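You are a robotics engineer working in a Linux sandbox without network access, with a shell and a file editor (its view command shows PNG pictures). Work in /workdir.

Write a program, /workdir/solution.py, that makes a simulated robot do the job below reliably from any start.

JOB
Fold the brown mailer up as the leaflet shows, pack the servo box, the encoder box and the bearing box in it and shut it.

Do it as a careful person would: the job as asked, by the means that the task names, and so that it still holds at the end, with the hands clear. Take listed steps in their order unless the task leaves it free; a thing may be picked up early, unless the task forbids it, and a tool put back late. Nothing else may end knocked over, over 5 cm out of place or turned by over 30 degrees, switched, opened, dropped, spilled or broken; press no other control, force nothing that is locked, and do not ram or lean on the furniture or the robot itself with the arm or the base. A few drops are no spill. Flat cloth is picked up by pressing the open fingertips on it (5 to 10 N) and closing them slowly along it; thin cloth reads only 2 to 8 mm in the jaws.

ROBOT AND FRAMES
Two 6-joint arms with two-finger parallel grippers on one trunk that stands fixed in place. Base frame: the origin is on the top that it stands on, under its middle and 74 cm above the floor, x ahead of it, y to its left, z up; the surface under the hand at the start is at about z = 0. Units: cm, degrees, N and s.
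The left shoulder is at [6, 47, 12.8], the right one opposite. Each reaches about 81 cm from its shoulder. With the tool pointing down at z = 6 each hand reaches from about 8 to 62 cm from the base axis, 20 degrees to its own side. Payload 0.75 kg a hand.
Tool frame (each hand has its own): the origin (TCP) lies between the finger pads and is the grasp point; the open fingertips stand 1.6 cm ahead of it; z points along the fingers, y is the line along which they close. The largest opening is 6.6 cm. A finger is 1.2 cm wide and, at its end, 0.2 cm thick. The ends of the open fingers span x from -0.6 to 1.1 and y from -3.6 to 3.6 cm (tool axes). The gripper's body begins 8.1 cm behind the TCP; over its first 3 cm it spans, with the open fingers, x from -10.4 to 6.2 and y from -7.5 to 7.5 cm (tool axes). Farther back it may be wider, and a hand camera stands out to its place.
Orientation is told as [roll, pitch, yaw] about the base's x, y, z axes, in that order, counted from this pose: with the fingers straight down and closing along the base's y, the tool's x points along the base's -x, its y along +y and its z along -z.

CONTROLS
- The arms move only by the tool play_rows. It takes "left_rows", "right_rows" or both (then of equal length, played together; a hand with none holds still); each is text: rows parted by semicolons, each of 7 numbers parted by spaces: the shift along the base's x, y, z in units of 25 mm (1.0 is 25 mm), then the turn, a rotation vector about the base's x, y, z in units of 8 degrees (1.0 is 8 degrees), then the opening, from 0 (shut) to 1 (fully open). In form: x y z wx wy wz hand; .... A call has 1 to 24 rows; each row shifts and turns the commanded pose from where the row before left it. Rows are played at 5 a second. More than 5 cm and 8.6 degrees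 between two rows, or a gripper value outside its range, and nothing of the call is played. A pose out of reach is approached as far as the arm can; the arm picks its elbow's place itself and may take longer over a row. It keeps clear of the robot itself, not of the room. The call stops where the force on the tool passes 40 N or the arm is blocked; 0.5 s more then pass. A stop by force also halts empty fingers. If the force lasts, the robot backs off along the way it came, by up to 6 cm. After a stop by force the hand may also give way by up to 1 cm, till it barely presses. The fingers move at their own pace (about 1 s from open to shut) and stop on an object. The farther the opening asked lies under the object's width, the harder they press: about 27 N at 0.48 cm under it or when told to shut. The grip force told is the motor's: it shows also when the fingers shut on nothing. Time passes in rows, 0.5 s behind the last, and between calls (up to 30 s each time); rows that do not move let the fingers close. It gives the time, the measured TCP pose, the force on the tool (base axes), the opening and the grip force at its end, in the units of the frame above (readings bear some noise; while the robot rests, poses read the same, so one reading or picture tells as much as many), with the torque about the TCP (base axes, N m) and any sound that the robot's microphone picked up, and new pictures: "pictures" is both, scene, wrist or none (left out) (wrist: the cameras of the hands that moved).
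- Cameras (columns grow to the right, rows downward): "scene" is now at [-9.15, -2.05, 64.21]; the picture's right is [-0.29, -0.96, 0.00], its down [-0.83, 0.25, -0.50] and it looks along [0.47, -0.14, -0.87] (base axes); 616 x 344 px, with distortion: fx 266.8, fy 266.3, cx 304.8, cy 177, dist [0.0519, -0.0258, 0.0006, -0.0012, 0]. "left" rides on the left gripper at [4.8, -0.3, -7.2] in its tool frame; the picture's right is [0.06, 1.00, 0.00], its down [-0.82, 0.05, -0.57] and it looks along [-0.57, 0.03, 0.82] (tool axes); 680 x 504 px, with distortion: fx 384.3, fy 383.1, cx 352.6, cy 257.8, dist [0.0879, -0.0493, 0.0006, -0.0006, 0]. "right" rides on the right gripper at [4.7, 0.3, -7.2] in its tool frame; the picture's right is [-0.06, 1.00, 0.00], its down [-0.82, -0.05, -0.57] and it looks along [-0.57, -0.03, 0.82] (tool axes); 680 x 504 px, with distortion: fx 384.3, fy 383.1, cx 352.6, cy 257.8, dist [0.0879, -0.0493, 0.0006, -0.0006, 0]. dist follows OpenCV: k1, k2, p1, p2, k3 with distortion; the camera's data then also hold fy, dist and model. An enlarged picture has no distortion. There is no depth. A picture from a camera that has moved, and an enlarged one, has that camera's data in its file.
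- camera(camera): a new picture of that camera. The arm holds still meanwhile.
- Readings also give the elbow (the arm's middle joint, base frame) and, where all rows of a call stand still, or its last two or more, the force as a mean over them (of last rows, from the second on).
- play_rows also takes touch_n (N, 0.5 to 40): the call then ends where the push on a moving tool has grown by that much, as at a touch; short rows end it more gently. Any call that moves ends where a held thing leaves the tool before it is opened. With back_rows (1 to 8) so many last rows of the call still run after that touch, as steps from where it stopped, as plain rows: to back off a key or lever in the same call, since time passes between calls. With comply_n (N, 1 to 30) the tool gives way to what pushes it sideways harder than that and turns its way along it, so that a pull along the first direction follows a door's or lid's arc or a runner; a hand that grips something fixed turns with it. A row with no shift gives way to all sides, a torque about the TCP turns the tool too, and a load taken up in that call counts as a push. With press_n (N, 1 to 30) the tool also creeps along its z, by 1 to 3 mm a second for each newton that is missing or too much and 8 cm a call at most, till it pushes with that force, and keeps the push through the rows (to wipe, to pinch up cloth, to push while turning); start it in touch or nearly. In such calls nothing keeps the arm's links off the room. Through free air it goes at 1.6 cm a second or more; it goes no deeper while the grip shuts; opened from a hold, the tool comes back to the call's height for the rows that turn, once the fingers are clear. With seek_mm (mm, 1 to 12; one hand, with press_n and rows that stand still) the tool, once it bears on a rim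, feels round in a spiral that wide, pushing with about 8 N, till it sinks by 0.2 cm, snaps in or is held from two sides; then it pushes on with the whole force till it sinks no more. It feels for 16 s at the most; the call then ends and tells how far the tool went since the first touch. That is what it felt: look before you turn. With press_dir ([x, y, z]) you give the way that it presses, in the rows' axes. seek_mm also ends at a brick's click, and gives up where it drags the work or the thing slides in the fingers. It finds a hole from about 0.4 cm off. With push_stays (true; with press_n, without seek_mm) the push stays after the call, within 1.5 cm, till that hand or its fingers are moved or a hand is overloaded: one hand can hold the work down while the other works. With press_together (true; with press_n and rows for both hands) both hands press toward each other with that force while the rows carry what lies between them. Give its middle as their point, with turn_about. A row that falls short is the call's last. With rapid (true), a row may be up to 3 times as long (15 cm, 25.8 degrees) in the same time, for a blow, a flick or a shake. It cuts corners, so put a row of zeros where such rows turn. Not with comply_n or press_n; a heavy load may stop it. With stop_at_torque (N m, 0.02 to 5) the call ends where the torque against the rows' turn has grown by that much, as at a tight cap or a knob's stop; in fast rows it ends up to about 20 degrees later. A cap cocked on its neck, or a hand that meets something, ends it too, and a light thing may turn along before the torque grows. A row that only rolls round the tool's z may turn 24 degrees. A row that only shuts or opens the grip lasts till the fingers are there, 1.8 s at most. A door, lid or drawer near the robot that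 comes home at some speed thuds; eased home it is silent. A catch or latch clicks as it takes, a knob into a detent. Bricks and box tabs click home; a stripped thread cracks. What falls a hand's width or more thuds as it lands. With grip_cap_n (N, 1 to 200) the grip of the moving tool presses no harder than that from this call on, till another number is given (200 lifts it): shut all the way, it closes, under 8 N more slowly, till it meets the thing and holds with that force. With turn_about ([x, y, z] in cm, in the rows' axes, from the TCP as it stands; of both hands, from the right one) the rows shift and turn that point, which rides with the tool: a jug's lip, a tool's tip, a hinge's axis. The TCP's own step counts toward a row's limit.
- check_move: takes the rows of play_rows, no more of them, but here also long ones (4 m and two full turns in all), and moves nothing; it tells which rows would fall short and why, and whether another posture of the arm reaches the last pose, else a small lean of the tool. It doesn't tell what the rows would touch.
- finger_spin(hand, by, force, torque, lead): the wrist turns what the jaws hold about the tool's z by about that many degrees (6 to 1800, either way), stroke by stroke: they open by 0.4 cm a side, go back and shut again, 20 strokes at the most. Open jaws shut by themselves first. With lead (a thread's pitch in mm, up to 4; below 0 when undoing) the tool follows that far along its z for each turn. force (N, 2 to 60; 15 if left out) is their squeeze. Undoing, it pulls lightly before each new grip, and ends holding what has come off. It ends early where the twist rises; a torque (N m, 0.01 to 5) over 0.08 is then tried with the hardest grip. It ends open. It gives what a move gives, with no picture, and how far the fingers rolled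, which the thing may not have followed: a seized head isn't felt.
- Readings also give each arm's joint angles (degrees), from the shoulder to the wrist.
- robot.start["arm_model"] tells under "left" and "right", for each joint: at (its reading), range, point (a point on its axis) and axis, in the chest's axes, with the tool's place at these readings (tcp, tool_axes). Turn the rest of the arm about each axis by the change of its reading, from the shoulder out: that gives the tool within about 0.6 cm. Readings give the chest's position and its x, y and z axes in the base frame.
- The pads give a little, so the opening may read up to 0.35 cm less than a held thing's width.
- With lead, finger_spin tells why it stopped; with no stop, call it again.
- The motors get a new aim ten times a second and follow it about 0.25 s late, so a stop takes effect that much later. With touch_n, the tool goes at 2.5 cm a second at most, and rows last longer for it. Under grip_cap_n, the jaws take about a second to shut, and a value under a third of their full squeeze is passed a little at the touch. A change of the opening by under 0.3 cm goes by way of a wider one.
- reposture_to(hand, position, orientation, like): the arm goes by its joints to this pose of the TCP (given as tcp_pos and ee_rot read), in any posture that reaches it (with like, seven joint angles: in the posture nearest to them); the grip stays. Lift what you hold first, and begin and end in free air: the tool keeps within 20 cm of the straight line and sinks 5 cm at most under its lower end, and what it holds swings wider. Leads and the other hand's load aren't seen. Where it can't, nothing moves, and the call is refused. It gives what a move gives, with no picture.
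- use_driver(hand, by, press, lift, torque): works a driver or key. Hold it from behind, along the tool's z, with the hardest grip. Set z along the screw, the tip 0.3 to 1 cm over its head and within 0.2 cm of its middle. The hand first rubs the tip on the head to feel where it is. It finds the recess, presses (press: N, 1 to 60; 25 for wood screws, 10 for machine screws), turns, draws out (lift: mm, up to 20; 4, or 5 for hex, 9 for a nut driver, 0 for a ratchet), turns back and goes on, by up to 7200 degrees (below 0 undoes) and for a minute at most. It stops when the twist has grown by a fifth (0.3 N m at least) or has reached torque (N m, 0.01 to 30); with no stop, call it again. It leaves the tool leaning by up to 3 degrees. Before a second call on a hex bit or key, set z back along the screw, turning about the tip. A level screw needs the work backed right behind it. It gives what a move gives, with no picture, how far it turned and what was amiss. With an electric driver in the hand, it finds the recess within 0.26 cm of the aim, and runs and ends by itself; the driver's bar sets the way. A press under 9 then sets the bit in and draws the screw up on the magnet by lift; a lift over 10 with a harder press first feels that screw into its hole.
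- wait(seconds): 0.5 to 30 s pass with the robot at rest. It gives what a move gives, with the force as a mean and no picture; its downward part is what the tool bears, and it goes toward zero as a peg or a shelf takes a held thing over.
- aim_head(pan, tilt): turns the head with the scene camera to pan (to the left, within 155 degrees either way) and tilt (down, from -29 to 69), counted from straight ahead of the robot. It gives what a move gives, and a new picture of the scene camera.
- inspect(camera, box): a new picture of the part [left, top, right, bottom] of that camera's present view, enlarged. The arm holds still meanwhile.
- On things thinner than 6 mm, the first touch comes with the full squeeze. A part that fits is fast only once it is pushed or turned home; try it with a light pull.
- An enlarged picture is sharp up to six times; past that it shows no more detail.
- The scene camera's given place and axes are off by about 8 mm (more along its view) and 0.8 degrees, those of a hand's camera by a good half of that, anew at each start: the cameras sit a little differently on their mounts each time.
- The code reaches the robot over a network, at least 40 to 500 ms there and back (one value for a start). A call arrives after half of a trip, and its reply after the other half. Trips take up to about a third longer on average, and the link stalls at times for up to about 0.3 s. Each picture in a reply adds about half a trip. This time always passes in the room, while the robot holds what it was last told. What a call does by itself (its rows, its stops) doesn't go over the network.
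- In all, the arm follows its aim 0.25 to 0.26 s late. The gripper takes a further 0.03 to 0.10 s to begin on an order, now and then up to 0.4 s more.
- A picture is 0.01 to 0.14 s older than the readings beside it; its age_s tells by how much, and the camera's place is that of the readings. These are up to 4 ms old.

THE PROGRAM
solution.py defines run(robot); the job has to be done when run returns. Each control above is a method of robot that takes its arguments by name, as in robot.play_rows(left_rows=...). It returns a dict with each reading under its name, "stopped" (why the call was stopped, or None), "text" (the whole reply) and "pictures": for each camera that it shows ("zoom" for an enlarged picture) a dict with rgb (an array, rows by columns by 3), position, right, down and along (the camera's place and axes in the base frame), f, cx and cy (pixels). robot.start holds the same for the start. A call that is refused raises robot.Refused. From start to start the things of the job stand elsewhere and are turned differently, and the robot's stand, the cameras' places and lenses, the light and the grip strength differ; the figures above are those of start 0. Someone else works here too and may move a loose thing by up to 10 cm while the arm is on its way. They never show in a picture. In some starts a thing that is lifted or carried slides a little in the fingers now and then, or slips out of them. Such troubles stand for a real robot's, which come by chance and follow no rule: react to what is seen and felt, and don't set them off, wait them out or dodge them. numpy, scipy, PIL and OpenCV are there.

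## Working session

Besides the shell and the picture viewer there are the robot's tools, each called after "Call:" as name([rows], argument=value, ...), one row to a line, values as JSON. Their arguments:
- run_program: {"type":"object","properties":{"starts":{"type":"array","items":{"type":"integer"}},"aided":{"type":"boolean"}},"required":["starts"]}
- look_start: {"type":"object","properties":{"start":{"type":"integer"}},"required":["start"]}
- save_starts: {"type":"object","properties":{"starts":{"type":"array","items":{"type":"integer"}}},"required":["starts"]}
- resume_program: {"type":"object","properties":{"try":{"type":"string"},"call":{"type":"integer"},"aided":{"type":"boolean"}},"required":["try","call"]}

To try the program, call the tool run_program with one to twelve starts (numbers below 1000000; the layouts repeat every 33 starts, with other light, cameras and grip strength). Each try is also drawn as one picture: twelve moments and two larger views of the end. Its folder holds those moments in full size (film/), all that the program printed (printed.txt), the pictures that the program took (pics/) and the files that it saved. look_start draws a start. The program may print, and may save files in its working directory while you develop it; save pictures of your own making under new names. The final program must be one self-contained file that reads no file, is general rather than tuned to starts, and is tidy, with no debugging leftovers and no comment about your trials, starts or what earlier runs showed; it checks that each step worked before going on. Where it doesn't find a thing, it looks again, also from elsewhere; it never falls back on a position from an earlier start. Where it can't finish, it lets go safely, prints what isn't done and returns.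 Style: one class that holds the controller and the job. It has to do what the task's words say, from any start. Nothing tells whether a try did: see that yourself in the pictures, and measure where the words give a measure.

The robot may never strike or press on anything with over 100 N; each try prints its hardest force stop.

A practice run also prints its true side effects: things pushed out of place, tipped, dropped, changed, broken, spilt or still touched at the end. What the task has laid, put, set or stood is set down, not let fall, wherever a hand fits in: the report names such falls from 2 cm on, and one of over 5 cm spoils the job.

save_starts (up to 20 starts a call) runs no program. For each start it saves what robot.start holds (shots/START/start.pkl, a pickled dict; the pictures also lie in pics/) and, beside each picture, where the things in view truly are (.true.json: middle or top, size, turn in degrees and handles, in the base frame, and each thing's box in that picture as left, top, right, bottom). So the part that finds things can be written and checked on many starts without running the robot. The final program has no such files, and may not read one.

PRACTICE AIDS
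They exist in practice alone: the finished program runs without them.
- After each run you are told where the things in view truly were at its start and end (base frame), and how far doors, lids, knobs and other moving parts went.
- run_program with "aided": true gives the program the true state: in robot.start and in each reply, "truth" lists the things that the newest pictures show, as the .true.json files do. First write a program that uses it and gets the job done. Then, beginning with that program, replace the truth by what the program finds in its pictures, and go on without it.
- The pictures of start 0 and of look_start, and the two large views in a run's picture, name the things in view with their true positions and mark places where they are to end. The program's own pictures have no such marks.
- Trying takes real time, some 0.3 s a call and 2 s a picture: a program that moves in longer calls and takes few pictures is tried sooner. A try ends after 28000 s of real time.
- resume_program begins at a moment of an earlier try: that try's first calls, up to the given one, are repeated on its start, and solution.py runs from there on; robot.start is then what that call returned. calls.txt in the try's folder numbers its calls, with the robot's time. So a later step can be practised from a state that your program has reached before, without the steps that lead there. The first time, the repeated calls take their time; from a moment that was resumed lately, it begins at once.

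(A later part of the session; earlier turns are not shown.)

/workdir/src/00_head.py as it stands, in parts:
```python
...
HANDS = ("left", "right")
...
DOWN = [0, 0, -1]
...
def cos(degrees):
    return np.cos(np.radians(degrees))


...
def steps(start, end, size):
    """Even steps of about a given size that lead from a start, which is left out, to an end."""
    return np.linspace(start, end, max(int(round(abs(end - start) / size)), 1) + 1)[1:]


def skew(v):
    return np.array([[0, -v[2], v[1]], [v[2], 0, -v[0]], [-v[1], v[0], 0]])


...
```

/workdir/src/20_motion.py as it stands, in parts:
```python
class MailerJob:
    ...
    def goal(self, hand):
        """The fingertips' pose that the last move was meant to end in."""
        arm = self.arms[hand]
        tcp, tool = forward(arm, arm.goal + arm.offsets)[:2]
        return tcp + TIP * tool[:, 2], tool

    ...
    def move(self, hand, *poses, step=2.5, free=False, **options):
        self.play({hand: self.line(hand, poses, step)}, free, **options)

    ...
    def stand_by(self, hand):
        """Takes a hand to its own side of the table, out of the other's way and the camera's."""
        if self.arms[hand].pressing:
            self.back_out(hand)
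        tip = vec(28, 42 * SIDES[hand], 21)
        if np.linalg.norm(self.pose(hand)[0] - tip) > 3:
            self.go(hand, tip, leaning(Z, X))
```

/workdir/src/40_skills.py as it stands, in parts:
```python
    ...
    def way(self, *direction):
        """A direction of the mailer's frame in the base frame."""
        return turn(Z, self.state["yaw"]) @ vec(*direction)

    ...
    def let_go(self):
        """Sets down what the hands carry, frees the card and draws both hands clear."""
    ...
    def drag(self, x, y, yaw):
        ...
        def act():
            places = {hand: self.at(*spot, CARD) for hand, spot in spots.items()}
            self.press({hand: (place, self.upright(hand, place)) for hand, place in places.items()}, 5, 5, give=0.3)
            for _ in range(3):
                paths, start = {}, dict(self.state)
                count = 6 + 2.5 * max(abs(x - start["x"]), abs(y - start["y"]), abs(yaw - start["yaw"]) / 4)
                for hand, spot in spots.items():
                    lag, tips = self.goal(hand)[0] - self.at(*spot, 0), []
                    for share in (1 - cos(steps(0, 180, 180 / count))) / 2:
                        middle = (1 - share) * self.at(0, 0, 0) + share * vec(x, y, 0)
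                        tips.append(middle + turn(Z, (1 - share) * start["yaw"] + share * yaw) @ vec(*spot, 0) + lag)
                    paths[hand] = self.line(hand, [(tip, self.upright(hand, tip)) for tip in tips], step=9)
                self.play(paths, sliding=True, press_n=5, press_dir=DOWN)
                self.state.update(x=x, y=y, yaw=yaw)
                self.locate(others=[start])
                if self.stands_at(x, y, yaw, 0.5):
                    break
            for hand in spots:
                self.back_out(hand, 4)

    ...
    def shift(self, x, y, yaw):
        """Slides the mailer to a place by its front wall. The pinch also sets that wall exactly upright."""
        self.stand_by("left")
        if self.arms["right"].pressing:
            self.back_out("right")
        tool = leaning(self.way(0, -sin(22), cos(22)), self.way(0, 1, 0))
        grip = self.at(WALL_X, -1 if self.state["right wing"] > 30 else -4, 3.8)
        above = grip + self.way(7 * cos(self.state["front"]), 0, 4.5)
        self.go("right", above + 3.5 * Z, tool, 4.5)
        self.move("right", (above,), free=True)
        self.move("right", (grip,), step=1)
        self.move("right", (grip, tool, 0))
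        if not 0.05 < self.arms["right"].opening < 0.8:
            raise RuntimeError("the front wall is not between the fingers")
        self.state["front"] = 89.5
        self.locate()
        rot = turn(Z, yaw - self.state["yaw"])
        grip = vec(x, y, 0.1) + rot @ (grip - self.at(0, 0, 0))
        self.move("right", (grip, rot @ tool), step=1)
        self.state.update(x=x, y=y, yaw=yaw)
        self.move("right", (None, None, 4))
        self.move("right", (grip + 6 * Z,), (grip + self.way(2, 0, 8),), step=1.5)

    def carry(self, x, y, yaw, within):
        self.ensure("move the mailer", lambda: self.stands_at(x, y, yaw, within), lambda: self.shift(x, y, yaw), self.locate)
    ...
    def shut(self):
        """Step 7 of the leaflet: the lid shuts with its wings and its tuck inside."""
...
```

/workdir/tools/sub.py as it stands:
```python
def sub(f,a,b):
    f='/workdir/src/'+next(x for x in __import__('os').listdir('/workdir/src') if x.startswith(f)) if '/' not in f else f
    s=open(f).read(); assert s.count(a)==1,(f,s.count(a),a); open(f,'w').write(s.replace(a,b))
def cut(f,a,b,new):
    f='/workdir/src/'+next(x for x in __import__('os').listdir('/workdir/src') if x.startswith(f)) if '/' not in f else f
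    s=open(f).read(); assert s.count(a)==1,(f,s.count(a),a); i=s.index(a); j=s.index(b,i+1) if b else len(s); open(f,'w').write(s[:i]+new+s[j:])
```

```bash
cd /workdir && sed -n 300,545p src/40_skills.py
```

```text
        self.state[name] = 90

    def pin_floor(self, hand):
        self.pin(hand, (0.5, 4 * SIDES[hand]), self.slant(hand, 60, 72, 135), 11)

    def measure_end(self, hand):
        """Measures the walls and the ears at one end of the mailer."""
        ears = [f"{hand} {wall} ear" for wall in WALLS]
        self.locate({**{wall: (self.state[wall], 10) for wall in WALLS}, **{ear: (self.state[ear], 20) for ear in ears}},
                    [{ear: angle} for ear in ears for angle in (-75, -40, -10, 30, 60, 90)], hand, self.at(0, 10 * SIDES[hand], 3))

    def fold_ears(self):
        """Step 3 of the leaflet: the four ears turn in."""
        def fold(hand):
            self.carry(*self.end_place(hand, min(self.edge - 4.2, 31)), within=2)
            self.pin_floor(OTHER[hand])
            self.measure_end(hand)
            for wall in WALLS:
                if self.state[f"{hand} {wall} ear"] < 65:
                    self.fold_ear(hand, wall)

        for hand in HANDS:
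            self.ensure(f"fold the {hand} ears in", lambda: all(self.state[f"{hand} {wall} ear"] > 65 for wall in WALLS),
                        lambda: fold(hand), lambda: self.measure_end(hand))

    def square_walls(self):
        """Sets the front and back wall upright again, after their ears have pulled them outward."""
        if self.state["back"] < 88:
            self.pin_floor("left")
            self.go("right", self.at(-10.5, -19, 7), self.slant("right", 98, 22, 60), 0)
            self.move("right", (self.at(-10.5, -14, 5),), (self.at(-10.5, -9.3, 5),), free=True)
            self.move("right", (self.at(-6.9, -9.3, 5),), step=0.5)
            self.call("wait", seconds=10)
            self.move("right", (self.at(-10, -9.3, 5),), step=0.3)
            self.move("right", (self.at(-10, -14, 5),), (self.at(-10, -19, 7),), free=True)
            self.state["back"] = 91
        self.shift(*self.end_place("right", self.edge - 4.2))

    def side_pose(self, hand, angle):
        """The shut hand outside a side wall that is still straight."""
        radius, x, bearing, elevation = between(angle, (0, 13.4, 5.2, 50, 25), (25, 13.2, 4.5, 55, 22),
                                                (50, 12.3, 2.5, 80, 15), (70, 11, 1, 90, 15), (90, 9.6, 1, 90, 15))
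        y, z = SIDE_Y + radius * cos(angle) + 0.4 * sin(angle), CARD / 2 + radius * sin(angle) - 0.4 * cos(angle)
        return self.at(x, SIDES[hand] * y, z), self.slant(hand, bearing, elevation, 90), 0

    def roll_pose(self, hand, angle):
        """One finger keeps the outer wall upright while the other turns the inner wall over by an angle."""
        top = vec(SIDE_Y - 0.66 * sin(angle / 2), 7.48 + 0.66 * cos(angle / 2))
        inner = top + 4.5 * vec(-sin(angle), cos(angle)) + 0.2 * vec(cos(angle), sin(angle))
        elevation = np.interp(angle, (0, 45, 90, 120, 135), (14, 32, 62, 84, 90))
        opening = np.clip((11 - inner[0]) / sin(elevation), 0, 6.5)
        y, z = inner + opening / 2 * vec(sin(elevation), -cos(elevation))
        return self.at(1, SIDES[hand] * y, z), self.slant(hand, 90, elevation, 90), opening

    def roll_side(self, hand):
        """Raises a side wall, rolls its inner half over the ears and presses its tabs into the floor."""
        side, other, self.clicks = SIDES[hand], OTHER[hand], 0
        self.carry(*self.end_place(hand, self.edge - 4.2), within=0.8)
        self.pin(other, (1, -4.2 * side), self.slant(other, 60, 80, 150), 12)
        raised, rolled = self.state[f"{hand} outer"], self.state[f"{hand} top"] + self.state[f"{hand} inner"]
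        if rolled > 50:
            start = min(rolled - 40, 90)
            tip, tool, opening = self.roll_pose(hand, start)
            self.go(hand, tip + self.way(0, 9 * side, 1), tool, opening)
        else:
            if raised < 30:
                self.go(hand, self.at(9, 27 * side, 8), self.side_pose(hand, 0)[1], 0)
                self.move(hand, (self.at(9, 27 * side, 0),), (self.at(8.3, 26.5 * side, -2.6),), free=True)
                self.move(hand, (self.at(5.3, 24.3 * side, -2.6),), (self.at(5.2, 24.2 * side, 0),), step=0.6)
            else:
                self.go(hand, *self.side_pose(hand, raised - 15))
            self.move(hand, *(self.side_pose(hand, a) for a in steps(raised - 15 if raised >= 30 else 0, 80, 5)), step=1.2)
            start = 0
            tip, tool, opening = self.roll_pose(hand, start)
            self.move(hand, *[(tip + self.way(0, 1.5 * side, 0), tool, opening)] * 2, step=1)
        self.move(hand, (tip,), *(self.roll_pose(hand, angle) for angle in steps(start, 145, 5)), step=1)
        tool = self.slant(hand, 90, 90, 90)
        self.move(hand, (self.at(1, 9.3 * side, 1.5), tool, 3.9), step=0.5)
        self.move(hand, *((self.at(1, y * side, z), tool, opening) for y, z, opening in
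                          ((9.7, 1.6, 3), (10.1, 1.7, 2), (10.4, 1.9, 1), (10.5, 2, 0), (10.5, 2, 0))), step=0.3)
        self.rub_down(hand)
        self.move(hand, (self.at(1.5, 10.5 * side, 7),), (self.at(2.5, 10.5 * side, 10),), free=True)
        self.state.update({f"{hand} outer": 90, f"{hand} top": 80, f"{hand} inner": 98})
        self.stand_by(other)

    def rub_down(self, hand):
        """Strokes down a pinched side wall with a light grip, which draws the tabs into their slots, and lets go."""
        side = SIDES[hand]
        for _ in range(3):
            self.move(hand, *[(self.at(1, 10.5 * side, 2.4),)] * 3, step=0.5, grip_cap_n=2)
            self.move(hand, *[(None,)] * 2, (self.at(1, 10.5 * side, 0.1),), (None,), step=0.2, grip_cap_n=4)
            if self.clicks >= 2:
                break
        self.move(hand, (self.at(1, 10.5 * side, 0.8), None, 1.3), grip_cap_n=200)
        self.move(hand, (None, None, 4))

    def lock_side(self, hand, x, force):
        """Presses on a rolled side wall's top, which clicks its tabs home."""
        self.press({hand: (self.at(x, 10.4 * SIDES[hand], 7.75), self.slant(hand, 60, 82, 150))}, force, 2.5, give=0.6)
        self.back_out(hand, 3)

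    def measure_side(self, hand):
        """Measures a side wall. Unless its tabs hold, the outer wall springs well back."""
        names = [f"{hand} {part}" for part in ("outer", "top", "inner")]
        guesses = [dict(zip(names, angles)) for angles in ((0, 0, 0), (40, 0, 0), (45, 25, 25), (52, 42, 67))]
        self.locate(dict(zip(names, ((90, 15), (81, 8), (99, 10)))), guesses, hand, self.at(0, 11 * SIDES[hand], 4))
        if self.state[names[0]] > 80:
            self.state.update(zip(names[1:], (81, 99)))

    def raise_side(self, hand):
        """Rolls a side wall, and presses on it at one place after another till both tabs have clicked."""
        def stands():
            return self.state[f"{hand} outer"] > 80

        def act():
            if stands():
                self.lock_side(hand, *presses.pop(0))
            else:
                self.roll_side(hand)

        presses = [(2, 10), (3.5, 14), (-2, 14)]
        self.ensure(f"lock the {hand} side wall", lambda: stands() and (self.clicks >= 2 or not presses), act,
                    lambda: self.measure_side(hand), tries=7)

    def raise_sides(self):
        """Steps 4 and 5 of the leaflet: the side walls stand up, and roll over the ears till their tabs lock."""
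        self.ensure("set the walls upright", lambda: all(self.state[wall] > 86 for wall in WALLS), self.square_walls,
                    lambda: self.measure_end("right"))
        self.raise_side("right")
        self.raise_side("left")
        self.state.update({name: 90 for name in PANELS if name.endswith("ear")}, front=90, back=91)

    # ---------------------------------------------------------------- the lid

    def wing_pose(self, hand, angle):
        """The open hand beside the lid, with its front fingertip outside a wing that stands at an angle."""
        x, y, opening = between(angle, (-25, -2.5, 5, 6.6), (0, 2.6, 5, 6.6), (30, 4.8, 4.2, 6.6), (60, 5.6, 2.2, 6.6),
                                (90, 5, -0.4, 6.4), (120, 4.3, -2.6, 5), (150, 2.6, -4, 3.1), (180, 0.4, -4.7, 1))
        tool = self.slant(hand, np.interp(angle, (0, 90), (100, 90)), 20, 180)
        forward_way = tool[:, 1] * np.sign(tool[:, 1] @ self.way(1, 0, 0))
        return self.at(x - WALL_X, SIDES[hand] * (WING_Y + y), 13) - opening / 2 * forward_way, tool, opening

    def fold_wing(self, hand, angle):
        outward = self.way(0, SIDES[hand], 0)
        tip, tool, _ = self.wing_pose(hand, -25)
        self.go(hand, tip + 6 * outward + 2 * Z, tool, FULL_OPENING)
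        self.move(hand, (tip + 3 * outward,), free=True)
        self.move(hand, (tip,), *(self.wing_pose(hand, a) for a in steps(-25, angle, 10)), step=1)
        self.call("wait", seconds=20)
        self.move(hand, *(self.wing_pose(hand, a) for a in steps(angle, 70, 10)), step=1)
        tip = self.goal(hand)[0]
        self.move(hand, (tip + 4 * outward,), (tip + 8 * outward + 3 * Z,), free=True)

    def tuck_pose(self, angle, opening=0, distance=0):
        """The right hand on the tuck flap, or a distance back from it, when the flap stands at an angle."""
        state = {**self.state, "tuck": angle}
        rot = panel_pose(state, "tuck")[0]
        shaft = rot @ unit([-1, -1, 0])
        return on_panel(state, "tuck", TUCK_X - 1.3, -5) + distance * shaft, leaning(shaft, -rot[:, 0]), opening

    def fold_tuck(self):
        start = self.state["tuck"]
        self.go("right", *self.tuck_pose(start, 4, 12))
        self.move("right", self.tuck_pose(start, 4, 8), free=True)
        self.move("right", self.tuck_pose(start, 4), step=1.2)
        self.move("right", (None, None, 0))
        self.move("right", *map(self.tuck_pose, steps(start, 112, 5)), step=1)
        self.call("wait", seconds=10)
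        self.move("right", *map(self.tuck_pose, steps(112, 62, 5)), step=1)
        self.move("right", (None, None, 3))
        self.move("right", self.tuck_pose(62, 3, 11), step=1.5)

    def fold_lid_flaps(self):
        """Step 6 of the leaflet: the lid's two wings and its tuck flap turn in."""
        def steady(hand):
            if hand == "left":
                self.carry(27, -4, -20, within=2)
                self.pin("right", (2, -1), self.slant("right", 60, 80, 150), 12)
            else:
                self.carry(26, 2, 20, within=2)
                self.pin("left", (2, 4.5), self.slant("left", 30, 76, 150), 10)

        def fold_wing(hand):
            name, angles = f"{hand} wing", iter((155, 163, 170))
            self.ensure(f"fold the {name} in", lambda: self.state[name] > 81,
                        lambda: (steady(hand), self.fold_wing(hand, next(angles))),
                        lambda: self.locate({name: (93, 15), "lid": (0, 3)}, [{name: angle} for angle in (0, 40, 70, 85, 105)],
                                            hand, self.at(-2, 9 * SIDES[hand], 14)))

        fold_wing("left")
        self.ensure("fold the tuck flap", lambda: self.state["tuck"] > 45, lambda: (steady("right"), self.fold_tuck()),
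                    lambda: self.locate({"tuck": (60, 20), "lid": (0, 3)}, [dict(tuck=angle) for angle in (0, 30, 80)]))
        fold_wing("right")

    def corner_pose(self, lid, tuck, slope=None):
        """The right hand astride the tuck's crease, one fingertip on the tuck and one on or over the lid.

        With a slope for the line between the fingertips, the hand is wide open and only the one on the lid touches.
        """
        state = {**self.state, "back": 90, "lid": lid, "tuck": tuck}
        rear, front = on_panel(state, "lid", TUCK_X + 4.3, 0, -0.25), on_panel(state, "tuck", TUCK_X - 4.3, 0, -0.25)
        span = front - rear
        if slope is not None or span[2] > 0:
            span = FULL_OPENING * self.way(cos(slope or 0), 0, sin(slope or 0))
        opening, right = min(np.linalg.norm(span), FULL_OPENING), self.way(0, -1, 0)
        tool = leaning(cos(14) * np.cross(right, unit(span)) + sin(14) * right, -right)
        return (front - opening / 2 * unit(span) if slope is None else rear + span / 2), tool, opening

    def lower_lid(self):
        """With the left hand behind the mailer, the right one bends the tuck in, leads it inside and presses the lid home."""
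        if self.state["lid"] < 20:
            self.carry(*PACKING_PLACE, within=1.5)
        stop = self.at(-7.1, 0, 4.5)
        self.go("left", stop + self.way(-3.5, 12, 3), self.slant("left", 122, 26, 95), 0)
        self.move("left", (stop + self.way(-2, 3, 0),), (stop + self.way(-1.2, 0, 0),), free=True)
        self.move("left", (stop,), step=0.4)
        self.locate()
        lid, tuck = self.state["lid"], self.state["tuck"]
        legs = [[(lid, tuck), (4, 70), (8, 78), (14, 85), (20, 90)], [(27, 93), (35, 95), (42, 97)],
                [(45, 102), (48, 110), (50, 116)], [(54, 117), (57, 117)], [(61, 117), (66, 114)],
                [(68, 110, -24), (71, 105, -12), (76, 100, -2)], [(85, 95, 6), (95, 90, 10)]]
        if lid > 65 and tuck > 80:
            legs = [[(lid, tuck, -2)], legs[-1]]
        legs = [[(max(angle, lid), *rest) for angle, *rest in leg] for leg in legs]
        tip, tool, opening = self.corner_pose(*legs[0][0])
        self.go("right", tip + 4.5 * Z, tool, opening)
        self.move("right", (tip + 2 * Z,), free=True)
        lag = np.zeros(3)
        for leg in legs:
            poses = [self.corner_pose(*angles) for angles in leg]
            self.move("right", *((tip + lag, tool, opening) for tip, tool, opening in poses), step=0.6)
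            lag += 0.6 * (poses[-1][0] - self.pose("right")[0])
        self.call("wait", seconds=20)
        self.move("right", (self.goal("right")[0] + 3 * Z,), step=0.3)
        self.state.update(lid=91, tuck=89)
        self.back_out("right", 6)
        self.move("left", (stop + self.way(-2, 3, 0),), (stop + self.way(-3.5, 12, 3),), free=True)

    def shut(self):
        """Step 7 of the leaflet: the lid shuts with its wings and its tuck inside."""
        def measure():
            self.stand_by("left")
            guesses = [dict(lid=lid, tuck=tuck) for lid, tuck in ((0, 62), (20, 65), (38, 68), (56, 55), (70, 102), (80, 97))]
            self.locate({"lid": (91, 15), "tuck": (89, 15)}, guesses, "right", self.at(3, -3, 7))

        self.ensure("shut the lid", lambda: self.state["lid"] > 85.5 and self.state["tuck"] > 80, self.lower_lid, measure)
```

```bash
cd /workdir && cat src/50_boxes.py src/90_run.py dev/logged.py tools/build.py tools/sub.py
```

```text
    # ---------------------------------------------------------------- the small boxes

    def spot_boxes(self, names):
        """The places of small boxes on the table. One that the scene camera misses is sought by the hands."""
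        for hand in HANDS:
            self.stand_by(hand)
        view, found = self.look("scene"), {}
        middle, half = ((self.edge - 12) / 2, 0), ((self.edge + 12) / 2, 60)
        for name in names:
            found[name] = self.spot_box(view, name, middle, half)
            for hand, x, y in [] if found[name] else [(hand, x, y) for y in (24, 44) for x in (28, 10) for hand in HANDS]:
                if (x, y) != (10, 44):
                    ways = [vec(0.3, 0, 1), vec(0, 0.3, 1), vec(0, -0.3, 1), vec(0.5, -0.3 * SIDES[hand], 1)]
                    found[name] = self.spot_box(self.peer(hand, vec(x, y * SIDES[hand], 0), ways, 34), name, middle, half)
                    self.stand_by(hand)
                if found[name]:
                    break
            if not found[name]:
                raise RuntimeError(f"the {name} is not found")
        return found

    def grasp_pose(self, hand, box, leans):
        """The easiest pose for taking a box by its long sides, with the hand leaning along it."""
        tip = box.place + 0.55 * Z
        tools = [(lean, leaning(cos(lean) * Z + sin(lean) * heading + sway * np.cross(Z, heading), heading), sway)
                 for heading in (turn(Z, box.yaw + half_turn) @ X for half_turn in (0, 180))
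                 for lean in leans for sway in (0, -0.14, 0.14)]
        _, tool, _ = max(tools, key=lambda t: min(self.ease(hand, tip + 2 * Z, t[1], FULL_OPENING), 3)
                         - abs(t[0]) / 60 - 4 * abs(t[2]) - np.linalg.norm(to_rotvec(t[1] @ leaning(Z, X).T)) / 400)
        return tip, tool

    def draw_out(self, hand, name, box):
        """Slides a box that lies too near an arm's base to be grasped outward, under the fingertips."""
        outward = (box.place - self.arms[hand].points[1]) * vec(1, 1, 0)
        distance, outward = np.linalg.norm(outward), unit(outward)
        box = self.spot_box(self.peer(hand, box.place, [Z + 0.6 * outward], 22), name, box.place, (12, 12))
        if box is None:
            raise RuntimeError(f"the {name} is no longer where it was")
        place, shift = box.place + max(13.6 - distance, -0.4) * outward + 1.5 * Z, 7 * unit(outward + X)
        tools = [leaning(cos(15) * Z + sin(15) * outward, turn(Z, yaw) @ X) for yaw in range(0, 360, 45)]
        self.press({hand: (place, max(tools, key=lambda tool: self.ease(hand, place + Z, tool, 0)))}, 5, 6, give=0)
        self.move(hand, (self.goal(hand)[0] + shift,), step=0.4, sliding=True, press_n=5, press_dir=DOWN)
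        self.back_out(hand, 4)
        box.place = box.place + shift
        return box

    def pick(self, hand, name, box, leans):
        """Picks a box up, looking again on the way down in case it has been moved."""
        for _ in range(4):
            tip, tool = self.grasp_pose(hand, box, leans)
            near_base = np.linalg.norm(tip - self.arms[hand].points[1]) < 23.5
            if near_base and (name in self.missed or self.ease(hand, tip + 2 * Z, tool, FULL_OPENING) < 1):
                box = self.draw_out(hand, name, box)
                tip, tool = self.grasp_pose(hand, box, leans)
            self.missed.add(name)
            self.go(hand, tip + tool @ vec(2.5, 0, -9), tool, FULL_OPENING)
            for back in (9, 3.5):
                self.move(hand, (tip + tool @ vec(2.5 * (back > 5), 0, -back), tool), free=True)
                seen = self.spot_box(self.look(hand), name, box.place, (12, 12))
                if seen is None:
                    raise RuntimeError(f"the {name} is no longer where it was")
                twist = (seen.yaw - box.yaw + 90) % 180 - 90
                moved = np.linalg.norm(seen.place - box.place) > 2 or abs(twist) > 12
                box, tip, tool = seen, seen.place + 0.55 * Z, turn(Z, twist) @ tool
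                if moved:
                    break
            if not moved:
                break
        self.move(hand, (tip - 2.5 * tool[:, 2], tool), free=True)
        self.move(hand, (tip,), step=0.7)
        self.move(hand, (tip, tool, 0))
        if abs(self.arms[hand].opening - BOXES[name].width) > 0.7:
            self.move(hand, (tip, tool, FULL_OPENING))
            raise RuntimeError(f"the {name} is not between the fingers")
        self.arms[hand].loaded = True
        self.missed.discard(name)
        self.move(hand, (tip + 4.5 * Z,), step=1.5, free=True)
        return tool

    def set_down(self, hand, tip, spare):
        """Lowers the box in a hand to a place and opens the fingers by some way."""
        arm = self.arms[hand]
        if arm.opening < 2:
            arm.loaded = False
            raise RuntimeError("the box has slipped from the fingers")
        self.move(hand, (tip + 1.2 * Z,), step=1.2)
        self.move(hand, (tip,), step=0.4)
        arm.loaded = False
        self.move(hand, (None, None, min(arm.opening + spare, FULL_OPENING)))

    def set_down_anywhere(self, hand):
        """Puts a carried box down below the hand, or beside the mailer if that is in the way."""
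        arm = self.arms[hand]
        tip, tool = self.pose(hand)
        if arm.opening < 2:
            arm.loaded = False
            return
        if tip[2] > 3 and (tip[0] > self.edge - 4 or cdist([tip[:2]], self.rim()[:, :2]).min() < 7):
            tip = vec(24, 32 * SIDES[hand], 6)
            self.go(hand, tip, tool)
        self.set_down(hand, vec(*tip[:2], 0.6 if tip[2] > 3 else tip[2]), 2)

    def clear_table(self):
        """Moves the boxes that lie where the blank will be worked on to the table's front corners."""
        def is_aside(box):
            return box.place[0] > 17 and (box.place[1] > 38 or box.place[1] < -49)

        def move_one():
            name = max((name for name in boxes if not is_aside(boxes[name])), key=lambda name: boxes[name].place[0])
            hand = "left" if boxes[name].place[1] > 0 else "right"
            taken = [box.place for other, box in boxes.items() if other != name] + list(self.rim())
            places = [vec(x, y, 0) for x, y in PARKING_PLACES if y * SIDES[hand] > 0]
            place = max(places, key=lambda place: min(cdist([place], taken).min(), 8.5))
            tool = self.pick(hand, name, boxes[name], (0, 15, -15, 30, -30))
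            heading = np.degrees(np.arctan2(tool[0, 1], -tool[1, 1]))
            turns = [turn(Z, yaw - heading) @ tool for yaw in range(0, 360, 180)]
            tool = max(turns, key=lambda axes: self.ease(hand, place + 2.5 * Z, axes, FULL_OPENING))
            self.go(hand, place + 5 * Z, tool)
            self.set_down(hand, place + 0.55 * Z, 1.5)
            self.back_out(hand, 6)

        def measure():
            boxes.update(self.spot_boxes(BOXES))
            self.locate()

        boxes = self.spot_boxes(BOXES)
        self.ensure("clear the boxes away", lambda: all(map(is_aside, boxes.values())), move_one, measure, tries=7)

    def stow(self, name):
        """Picks a box up and lays it in its place on the mailer's floor, coming in under the tuck flap."""
        box, slot = self.spot_boxes([name])[name], BOXES[name]
        hand = "left" if box.place[1] > self.state["y"] else "right"
        self.pick(hand, name, box, (16,))
        tool = leaning(self.way(sin(16), -sin(slot.lean), cos(16)), self.way(1, 0, 0))
        tip = self.at(0.5, slot.slot, 0.85 + 0.02 * abs(slot.lean))
        way_in = [self.at(5.5, 18 * SIDES[hand], 11), self.at(5.5, 6 * SIDES[hand], 10), tip + self.way(1.5, 0, 9), tip + 7 * Z]
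        self.go(hand, way_in[0], tool)
        self.move(hand, *zip(way_in[1:]), free=True)
        self.set_down(hand, tip, 0.8)
        self.move(hand, *zip(way_in[:1:-1]), step=1.5)
        self.note_packed(self.look(hand))
        self.move(hand, *zip(way_in[1::-1]), free=True)
        self.stand_by(hand)

    def note_packed(self, view):
        """Notes the boxes that a view shows on the mailer's floor."""
        for name in BOXES:
            box = self.spot_box(view, name, self.at(0, 0, 0), (7, 11), CARD)
            if box and np.all(np.abs((box.place - self.at(0, 0, 0)) @ turn(Z, self.state["yaw"])) < (5, 8.5, 1)):
                self.packed.add(name)

    def pack(self):
        """Lays the three boxes side by side in the mailer."""
        def measure(name):
            self.locate()
            if name not in self.packed:
                self.note_packed(self.peer("left", self.at(0, 0, 0), [self.way(0.45, 0.3, 1), self.way(0.4, 0.5, 1)], 24))
                self.stand_by("left")

        self.carry(*PACKING_PLACE, within=1.5)
        self.stand_by("right")
        for name in BOXES:
            self.ensure(f"pack the {name}", lambda: name in self.packed, lambda: self.stow(name), lambda: measure(name), tries=4)

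    # ---------------------------------------------------------------- the job

    def prepare(self):
        for _ in range(3):
            self.find_blank()
            if self.calibrate():
                return
        raise RuntimeError("the cameras do not agree on where the blank lies")

    def run(self):
        stages = [("finding the mailer", self.prepare), ("making room on the table", self.clear_table),
                  ("raising the front and back wall", self.raise_walls), ("folding the ears", self.fold_ears),
                  ("locking the side walls", self.raise_sides), ("folding the lid's flaps", self.fold_lid_flaps),
                  ("packing the boxes", self.pack), ("shutting the lid", self.shut)]
        try:
            while stages:
                stages[0][1]()
                stages.pop(0)
            print("The mailer is folded, packed and shut.")
        except RuntimeError as trouble:
            print(f"Stopped, {trouble}. Not done: {', '.join(name for name, _ in stages)}.")
            self.let_go()
        for hand in HANDS:
            try:
                self.stand_by(hand)
            except RuntimeError as trouble:
                print(f"The {hand} hand stays where it is: {trouble}.")


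def run(robot):
    MailerJob(robot).run()
import pickle, copy, glob, time, traceback, inspect as _ins
np.set_printoptions(precision=1, suppress=True, linewidth=200)
def true_state(truth, state):
    state = dict(state)
    for t in truth:
        if t['name'] == 'brown mailer': state.update(x=t['centre'][0], y=t['centre'][1], yaw=(t['yaw'] + 90) % 360 - 180, tilt=t['tilt'])
        elif 'now' in t:
            n = t['name'][13:].replace('lid wing', 'wing').replace('wall top', 'top').replace(' wall', '').replace('tuck flap', 'tuck')
            state[n.replace('left', 'R').replace('right', 'left').replace('R', 'right')] = t['now']
    return state
def short(n): return n.replace('left ', 'L').replace('right ', 'R').replace(' ear', 'E')
class Logged(MailerJob):
    def __init__(self, robot):
        self.log, self.n, self.true, self.t0, self.stage, self.snaps, self.things = [], 0, {}, time.time(), 0, {}, {}
        self.out = open('trace.txt', 'w', buffering=1)
        if 'resume' in OPT:
            run, call = OPT['resume'].split(':')
            self.__dict__.update(pickle.load(open(sorted(glob.glob(f'/workdir/runs/{run}*'))[0] + '/snaps.pkl', 'rb'))[int(call)]); self.robot = robot; self.reply = robot.start; self.__dict__.setdefault('missed', set())
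        else: super().__init__(robot)
        self.start = {k: v for k, v in robot.start.items() if k != 'pictures'}
    def say(self, *a): print('#%d' % self.n, *a, file=self.out)
    def snap(self):
        keep = {k: v for k, v in self.__dict__.items() if k not in ('robot', 'log', 'out', 'snaps', 't0', 'reply', 'cameras', 'overview', 'start')}
        lite = lambda v: SimpleNamespace(**{k: x for k, x in vars(v).items() if k not in ('maps', 'rgb')})
        self.snaps[self.n] = dict(copy.deepcopy(keep), cameras={h: lite(v) for h, v in self.cameras.items()}, overview=self.overview and lite(self.overview))
    def call(self, name, **args):
        who = [f.function for f in _ins.stack(0)[1:9] if f.function not in ('call', 'play', 'move', '<lambda>', 'act', 'ensure', 'wrapped')][:2]
        try: r = super().call(name, **args)
        except RuntimeError as e: self.say('REFUSED', who, e); raise
        self.n += 1; self.true = true_state(r.get('truth', []), self.true)
        for t in r.get('truth', []):
            if t['name'].endswith('box'): self.things[t['name']] = t
        pics = {k: dict(p, rgb=cv2.imencode('.jpg', p['rgb'][..., ::-1], [cv2.IMWRITE_JPEG_QUALITY, 97, cv2.IMWRITE_JPEG_SAMPLING_FACTOR, cv2.IMWRITE_JPEG_SAMPLING_FACTOR_444])[1]) for k, p in (r.get('pictures') or {}).items()}
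        self.log.append(dict(r, n=self.n, call=name, args=args, who=who, pictures=pics, state=dict(self.state), true=dict(self.true), arms={h: (a.q, a.goal, a.opening, a.offsets.copy()) for h, a in self.arms.items()}))
        if r.get('stopped'): self.say('STOP', who, r['stopped'][8:85])
        if r.get('heard'): self.say('HEARD', r['heard'])
        for k in r:
            if 'reach' in k or 'short' in k: self.say('SHORT', who, k[:5], str(r[k])[:70])
        return r
    def best_state(self, *a):
        r = super().best_state(*a); self.sup = r[1]; return r
    def locate(self, angles=None, *a, **k):
        try: super().locate(angles, *a, **k)
        finally:
            T = self.true; f = lambda n, p=0: '%s=%.*f' % (short(n), p, self.state[n]) + ('(%+.*f)' % (p, self.state[n] - T[n]) if n in T and abs(self.state[n] - T[n]) > (.25 if p else 1.5) else '')
            off = [f'{short(n)}!{T[n]:.0f}' for n in PANELS if n in T and n not in (angles or {}) and abs(T[n] - self.state[n]) > 9]
            self.say('  ', _ins.stack(0)[1].function[:9], f('x', 1), f('y', 1), f('yaw'), *[f(n) for n in angles or {}], *off, 'sup %.2f' % self.sup if self.sup < .85 else '', 'TILT %s' % T['tilt'] if T.get('tilt') else '')
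            self.snap()
    def ensure(self, what, done, act, measure, **k):
        if 'tries' in OPT and k.get('tries', 3) < 7: k['tries'] = int(OPT['tries'])
        def wrapped():
            self.snap(); self.say(what, 't=%d real=%d' % (self.reply.get('time_s', 0), time.time() - self.t0))
            try: act()
            except RuntimeError as e: self.say('TROUBLE', str(e)[:100], [f.name for f in traceback.extract_tb(e.__traceback__)][1:6]); raise
        super().ensure(what, done, wrapped, measure, **k)
    def calibrate(self):
        ok = super().calibrate(); T = self.true
        self.say('calibrated', ok, 'edge %.1f' % self.edge, vec(*(self.state[k] - T.get(k, 0) for k in ('x', 'y', 'yaw'))), *[a.offsets for a in self.arms.values()], 'real=%d' % (time.time() - self.t0)); return ok
    def spot_box(self, view, name, *a):
        b = super().spot_box(view, name, *a); t = self.things.get(name)
        if b and t and (np.linalg.norm(b.place[:2] - t['centre'][:2]) > (1.5 if view.camera == 'scene' else .9) or abs((b.yaw - t['yaw'] + 180) % 360 - 180) > 5 or b.likeness < .62): self.say('  ', name, view.camera, 'err', b.place[:2] - t['centre'][:2], (b.yaw - t['yaw'] + 180) % 360 - 180, 'like %.2f' % b.likeness)
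        return b
for k, name in enumerate(('prepare', 'clear_table', 'raise_walls', 'fold_ears', 'raise_sides', 'fold_lid_flaps', 'pack', 'shut')):
    def stage(self, k=k, name=name):
        if k < self.stage or k > int(OPT.get('stop', 99)): return
        self.stage = k; self.snap(); self.say('==', k, name); getattr(MailerJob, name)(self)
    setattr(Logged, name, stage)
def run(robot):
    d = Logged(robot)
    try:
        if 'do' in OPT: exec(open(OPT['do']).read(), dict(globals(), d=d))
        else: d.run()
    except BaseException: d.say('CRASH', traceback.format_exc()[-900:]); raise
    finally:
        d.say('END', ' '.join('%s=%.0f' % (short(n), v) for n, v in d.true.items()), 'real=%d cpu=%d mem=%d' % (time.time() - d.t0, time.process_time(), __import__('resource').getrusage(0).ru_maxrss / 1024))
        pickle.dump(d.snaps, open('snaps.pkl', 'wb')); pickle.dump(d.log, open('log.pkl', 'wb'))
"""build.py            -> final solution.py
   build.py dev [k=v]  -> with logging (resume=run:call, stop=stage number, do=python code)"""
import sys,glob
files=sorted(glob.glob('/workdir/src/*.py')); s=''.join(open(f).read() for f in files)
if len(sys.argv)>1: s+='\nOPT=%r\n'%dict(a.split('=',1) for a in sys.argv[2:])+open('/workdir/dev/logged.py').read()
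compile(s,'solution.py','exec')
open('/workdir/solution.py','w').write(s)
def sub(f,a,b):
    f='/workdir/src/'+next(x for x in __import__('os').listdir('/workdir/src') if x.startswith(f)) if '/' not in f else f
    s=open(f).read(); assert s.count(a)==1,(f,s.count(a),a); open(f,'w').write(s.replace(a,b))
def cut(f,a,b,new):
    f='/workdir/src/'+next(x for x in __import__('os').listdir('/workdir/src') if x.startswith(f)) if '/' not in f else f
    s=open(f).read(); assert s.count(a)==1,(f,s.count(a),a); i=s.index(a); j=s.index(b,i+1) if b else len(s); open(f,'w').write(s[:i]+new+s[j:])
```

```bash
cd /workdir && cat > /tmp/e1.py <<'EOF'
exec(open('/workdir/tools/sub.py').read())
# 1. hands out of each other's way
sub('40','''        self.move("right", (grip + 6 * Z,), (grip + self.way(2, 0, 8),), step=1.5)
''','''        self.move("right", (grip + 6 * Z,), (grip + self.way(2, 0, 8),), step=1.5)
        self.stand_by("right")
''')
sub('40','''                except RuntimeError as trouble:
                    print(f"drawing the {hand} hand back: {trouble}")
''','''                except RuntimeError as trouble:
                    print(f"drawing the {hand} hand back: {trouble}")
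        self.clear_hands()

    def clear_hands(self):
        """Takes both hands to their own sides. One that is hemmed in tries again when the other has gone."""
        for hand in 2 * HANDS:
            try:
                self.stand_by(hand)
            except RuntimeError as trouble:
                print(f"taking the {hand} hand aside: {trouble}")
''')
cut('50','''            self.let_go()
        for hand in HANDS:
            try:''',None,'''            self.let_go()
''')
sub('50','''            print("The mailer is folded, packed and shut.")
''','''            self.clear_hands()
            print("The mailer is folded, packed and shut.")
''')
# 2. draw_out
sub('50','''0)))}, 5, 6, give=0)
        self.move(hand, (self.goal(hand)[0] + shift,), step=0.4, sliding=True, press_n=5, press_dir=DOWN)
''','''0)))}, 8, 6, give=0)
        slide = [(self.goal(hand)[0] + share * shift,) for share in eased(24)]
        self.move(hand, *slide, sliding=True, press_n=8, press_dir=DOWN)
''')
sub('00','''def skew(v):''','''def eased(count):
    """Shares of a way, in so many steps, that begin and end gently."""
    return (1 - cos(steps(0, 180, 180 / count))) / 2


def skew(v):''')
sub('40','''for share in (1 - cos(steps(0, 180, 180 / count))) / 2:''','''for share in eased(count):''')
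EOF
python3 /tmp/e1.py && cat tools/dry.py && cat tools/lib.py && ls runs | tail -15
```

```text
"""dry.py starts... : the whole job against a perfect robot and perfect outcomes (reach, planner, clearance)"""
exec(open('/workdir/tools/lib.py').read())
import os,inspect,traceback
EDGES=dict(enumerate((39.9,39.1,39.3,39.5,34.4,39.1,38.3,34.3,39.2,38.7,34,33.8,39.1,38.9,38.7,39.3,39.5,38.9,33.6,38.8)))
SAID=set()
class Dry(MailerJob):
    def __init__(s,n):
        d=pickle.load(open(f'/workdir/shots/{n}/start.pkl','rb')); super().__init__(SimpleNamespace(start=d)); s.n=n; s.calls=s.pics=0; s.said=set()
        T=json.load(open(glob.glob(f'/workdir/shots/{n}/pics/*scene.true.json')[0])); s.T=T if isinstance(T,list) else T.get('things',T)
        s.boxes={t['name']:SimpleNamespace(place=vec(*t['centre'][:2],0),yaw=t['yaw']) for t in s.T if t['name'] in BOXES}
    def who(s): return [f.function for f in inspect.stack(0)[2:9] if f.function not in('call','play','move','<lambda>','act','ensure')][:2]
    def call(s,name,**a):
        s.calls+=1
        if name=='reposture_to': s.arms[a['hand']].q=np.array(a['like'])[JOINTS]
        if name=='aim_head': return s.robot.start
    def look(s,c,box=None): s.pics+=1
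    def look_at(s,p): s.pics+=1
    def play(s,paths,free=False,**o):
        if o.get("grip_cap_n"): s.clicks=2
        for h,p in paths.items():
            a=s.arms[h]; qs=np.array([q for q,_ in p]); reach=max(np.linalg.norm(forward(a,q)[2][4]-a.points[1]) for q in qs); w=[]
            if reach>56.5 and 'stand_by' not in s.who(): w+=['reach %.0f'%reach]
            if np.abs(qs[:,4]).min()<11.5: w+=['q4 %.0f'%np.abs(qs[:,4]).min()]
            if qs[:,2].max()>162: w+=['folded %.0f'%qs[:,2].max()]
            if np.abs(np.diff(np.vstack([a.q,qs]),axis=0)).max()>17: w+=['jump']
            b=s.arms[OTHER[h]]; C,R=arm_spheres(b,b.q,b.opening); g=m=99
            for q,op in p[::2]+p[-1:]:
                c,r=arm_spheres(a,q,op); g=min(g,(cdist(c,C)-R-r[:,None]).min()); m=min(m,(np.hypot(c[:,0],c[:,1])-r).min())
            if g<.5 and len(paths)==1: w+=['hands %.1f'%g]
            if m<4.5: w+=['mast %.1f'%m]
            if w and (h,*s.who(),w[0][:4]) not in SAID: SAID.add((h,*s.who(),w[0][:4])); print('  ',s.n,h,s.who(),*w,qs[-1].round())
            if os.environ.get('V'): print('     ',h,s.who(),len(p),qs[-1].round())
            a.q=a.goal=p[-1][0]; a.asked=a.opening=p[-1][1]
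            if a.asked==0: a.opening=BOXES[s.held].width if a.loaded or 'pick' in s.who() else .3 if "shift" in [f.function for f in inspect.stack(0)[:10]] else 0
        s.calls+=(len(p)+23)//24
    def prepare(s):
        s.cameras={h:s.view(h,s.robot.start['pictures'][h]) for h in HANDS}; s.state=true_state(s.T,s.state)
        for h in HANDS: s.stand_by(h)
        if os.environ.get('CAL'):
            for h in HANDS:
                for p in s.calibration_poses(h,9): s.go(h,*p,6.6)
                s.stand_by(h)
        s.edge=EDGES[s.n]
    def locate(s,angles=None,others=(),hand=None,target=None):
        s.best_state=lambda v,g,sp:(s.state,1); super().locate(angles,others,hand,target)
    def spot_boxes(s,names): s.pics+=1; return {n:s.boxes[n] for n in names}
    def spot_box(s,v,name,*a): return s.boxes[name]
    def pick(s,hand,name,*a): s.held=name; return super().pick(hand,name,*a)
    def draw_out(s,*a): print("  ",s.n,"draw_out"); return super().draw_out(*a)
    def set_down(s,hand,tip,*a):
        super().set_down(hand,tip,*a); y=s.pose(hand)[1][:,1]; s.boxes[s.held]=SimpleNamespace(place=tip*vec(1,1,0),yaw=np.degrees(np.arctan2(y[1],y[0]))+90)
    def ensure(s,what,done,act,measure,**k):
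        def w():
            try: act()
            except RuntimeError as e: print('  ',s.n,'TROUBLE',what,e,[f.name for f in traceback.extract_tb(e.__traceback__)][1:6]); raise
        super().ensure(what,done,w,measure,**k)
for n in map(int,sys.argv[1:]):
    t=time.time(); J=Dry(n); J.run(); print(n,'calls',J.calls,'pics',J.pics,'%.0fs'%(time.time()-t),flush=True)
import sys,glob,pickle,json,time,numpy as np,cv2
sys.path.insert(0,'/workdir/tools')
from vis import grid,load
exec(''.join(open(f).read() for f in sorted(glob.glob('/workdir/src/*.py'))))
np.set_printoptions(precision=2,suppress=True,linewidth=200)
def true_state(truth,state):
    state=dict(state)
    for t in truth:
        if t['name']=='brown mailer': state.update(x=t['centre'][0],y=t['centre'][1],yaw=t['yaw']-90)
        elif 'now' in t:
            n=t['name'][13:].replace('lid wing','wing').replace('wall top','top').replace(' wall','').replace('tuck flap','tuck')
            state[n.replace('left','R').replace('right','left').replace('R','right')]=t['now']
    return state
def draw(J,view,rgb,state,reach=4):
    m=J.match(view,state,reach); im=np.ascontiguousarray(rgb.copy()); rots,shifts=stacked_poses(state)
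    P=turned(rots[RIM_PANEL],RIM_PLACE)+shifts[RIM_PANEL]
    for u in J.project(view,P)[::2]:
        if abs(u).max()<3000: cv2.circle(im,(int(u[0]+.5),int(u[1]+.5)),0,(90,90,255),-1)
    if m:
        for u,w in zip(m.pixels,m.weight): cv2.circle(im,(int(u[0]+.5),int(u[1]+.5)),1,(0,255,0) if w>.6 else (255,255,0),-1)
    return im
def job(n=1,edge=39.1,**state):
    d=pickle.load(open(f'/workdir/shots/{n}/start.pkl','rb')); J=MailerJob(SimpleNamespace(start=d)); J.edge=edge; J.state.update(state)
    for h in HANDS: a=J.arms[h]; a.q=a.goal=J.posture(h,vec(28,42*SIDES[h],21),leaning(Z,X))
    return J
def judge(J,hand,poses,bend=1,skip=3.5,states=None):
    """worst: limit margin, |q4|, reach, fold, card clearance (beyond skip from the tip), table, mast, other hand, biggest joint step per cm"""
    arm,other=J.arms[hand],J.arms[OTHER[hand]]; C,R=arm_spheres(other,other.q,other.opening); out=[]; q=None
    lows,highs=(np.array([np.r_[pick(p.outline,axis=0),0] for p in PANELS.values()])[:,None] for pick in (np.min,np.max))
    for i,(tip,tool,op) in enumerate(poses):
        if q is None:
            try: q=J.posture(hand,tip,tool,bend)
            except RuntimeError: return None
        q0=q; q,e=inverse(arm,tip-TIP*tool[:,2],tool,q)
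        if e>.3: return None
        rots,shifts=stacked_poses({**J.state,**(states[i] if states else {})}); c,r=arm_spheres(arm,q,op); far=((c-tip)@tool[:,2]<-skip)|(np.linalg.norm(c-tip,axis=1)>12)
        loc=(c-shifts[:,None])@rots; card=np.linalg.norm(loc-np.clip(loc,lows,highs),axis=2).min(0)-.15-r
        tab=np.hypot(np.maximum(c[:,0]-J.edge,0),np.maximum(c[:,2],0))-r
        out.append((np.minimum(q-arm.limits[:,0],arm.limits[:,1]-q).min(),abs(q[4]),-np.linalg.norm(forward(arm,q)[2][4]-arm.points[1]),-q[2],card[far].min(),tab[far].min(),(np.hypot(c[:,0],c[:,1])-r).min(),(cdist(c,C)-R-r[:,None]).min(),-np.abs(q-q0).max()))
    o=np.array(out).min(0); return dict(zip('lim q4 reach fold card table mast hand step'.split(),np.round(o*[1,1,-1,-1,1,1,1,1,-1],1)))
def merit(j): return -99 if j is None else min(j['lim']/8,(j['q4']-12)/5,(57-j['reach'])/2,(166-j['fold'])/4,j['card']*1.5,j['table']*1.5,(j['mast']-3)/1.5,j['hand']/1.5)
def fmt(j): return 'None' if j is None else ' '.join('%s=%g'%kv for kv in j.items())
class Run:
    def __init__(s,run):
        s.dir=sorted(glob.glob(f'/workdir/runs/{run}*'))[0]; s.log=pickle.load(open(s.dir+'/log.pkl','rb')); s.snaps=pickle.load(open(s.dir+'/snaps.pkl','rb'))
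    def at(s,n): return next(e for e in s.log if e['n']==n)
    def next_state(s,n): return next((e for e in s.log if e['n']>n and not e['pictures']),s.log[-1])['state']
    def job(s,n):
        J=MailerJob.__new__(MailerJob); k=min([k for k in s.snaps if k>=n] or [max(s.snaps)]); import copy; J.__dict__.update(copy.deepcopy(s.snaps[k])); e=s.at(n); J.state=dict(e['state'])
        for h,(q,g,op,off) in e['arms'].items(): a=J.arms[h]; a.q,a.goal,a.opening=q,g,op
        return J
    def view(s,J,e):
        (k,p),=e['pictures'].items(); p=dict(p,rgb=cv2.imdecode(p['rgb'],1)[...,::-1].copy()); v=J.view(e['args'].get('camera','scene'),p)
        return v,(p['rgb'] if p.get('dist') is None else cv2.undistort(p['rgb'],v.lens,vec(*p['dist'])))
063_start18
063_start3
063_start4
063_start7
064_start0
064_start12
064_start13
064_start14
064_start16
064_start18
064_start2
064_start4
064_start5
064_start6
064_start7
```

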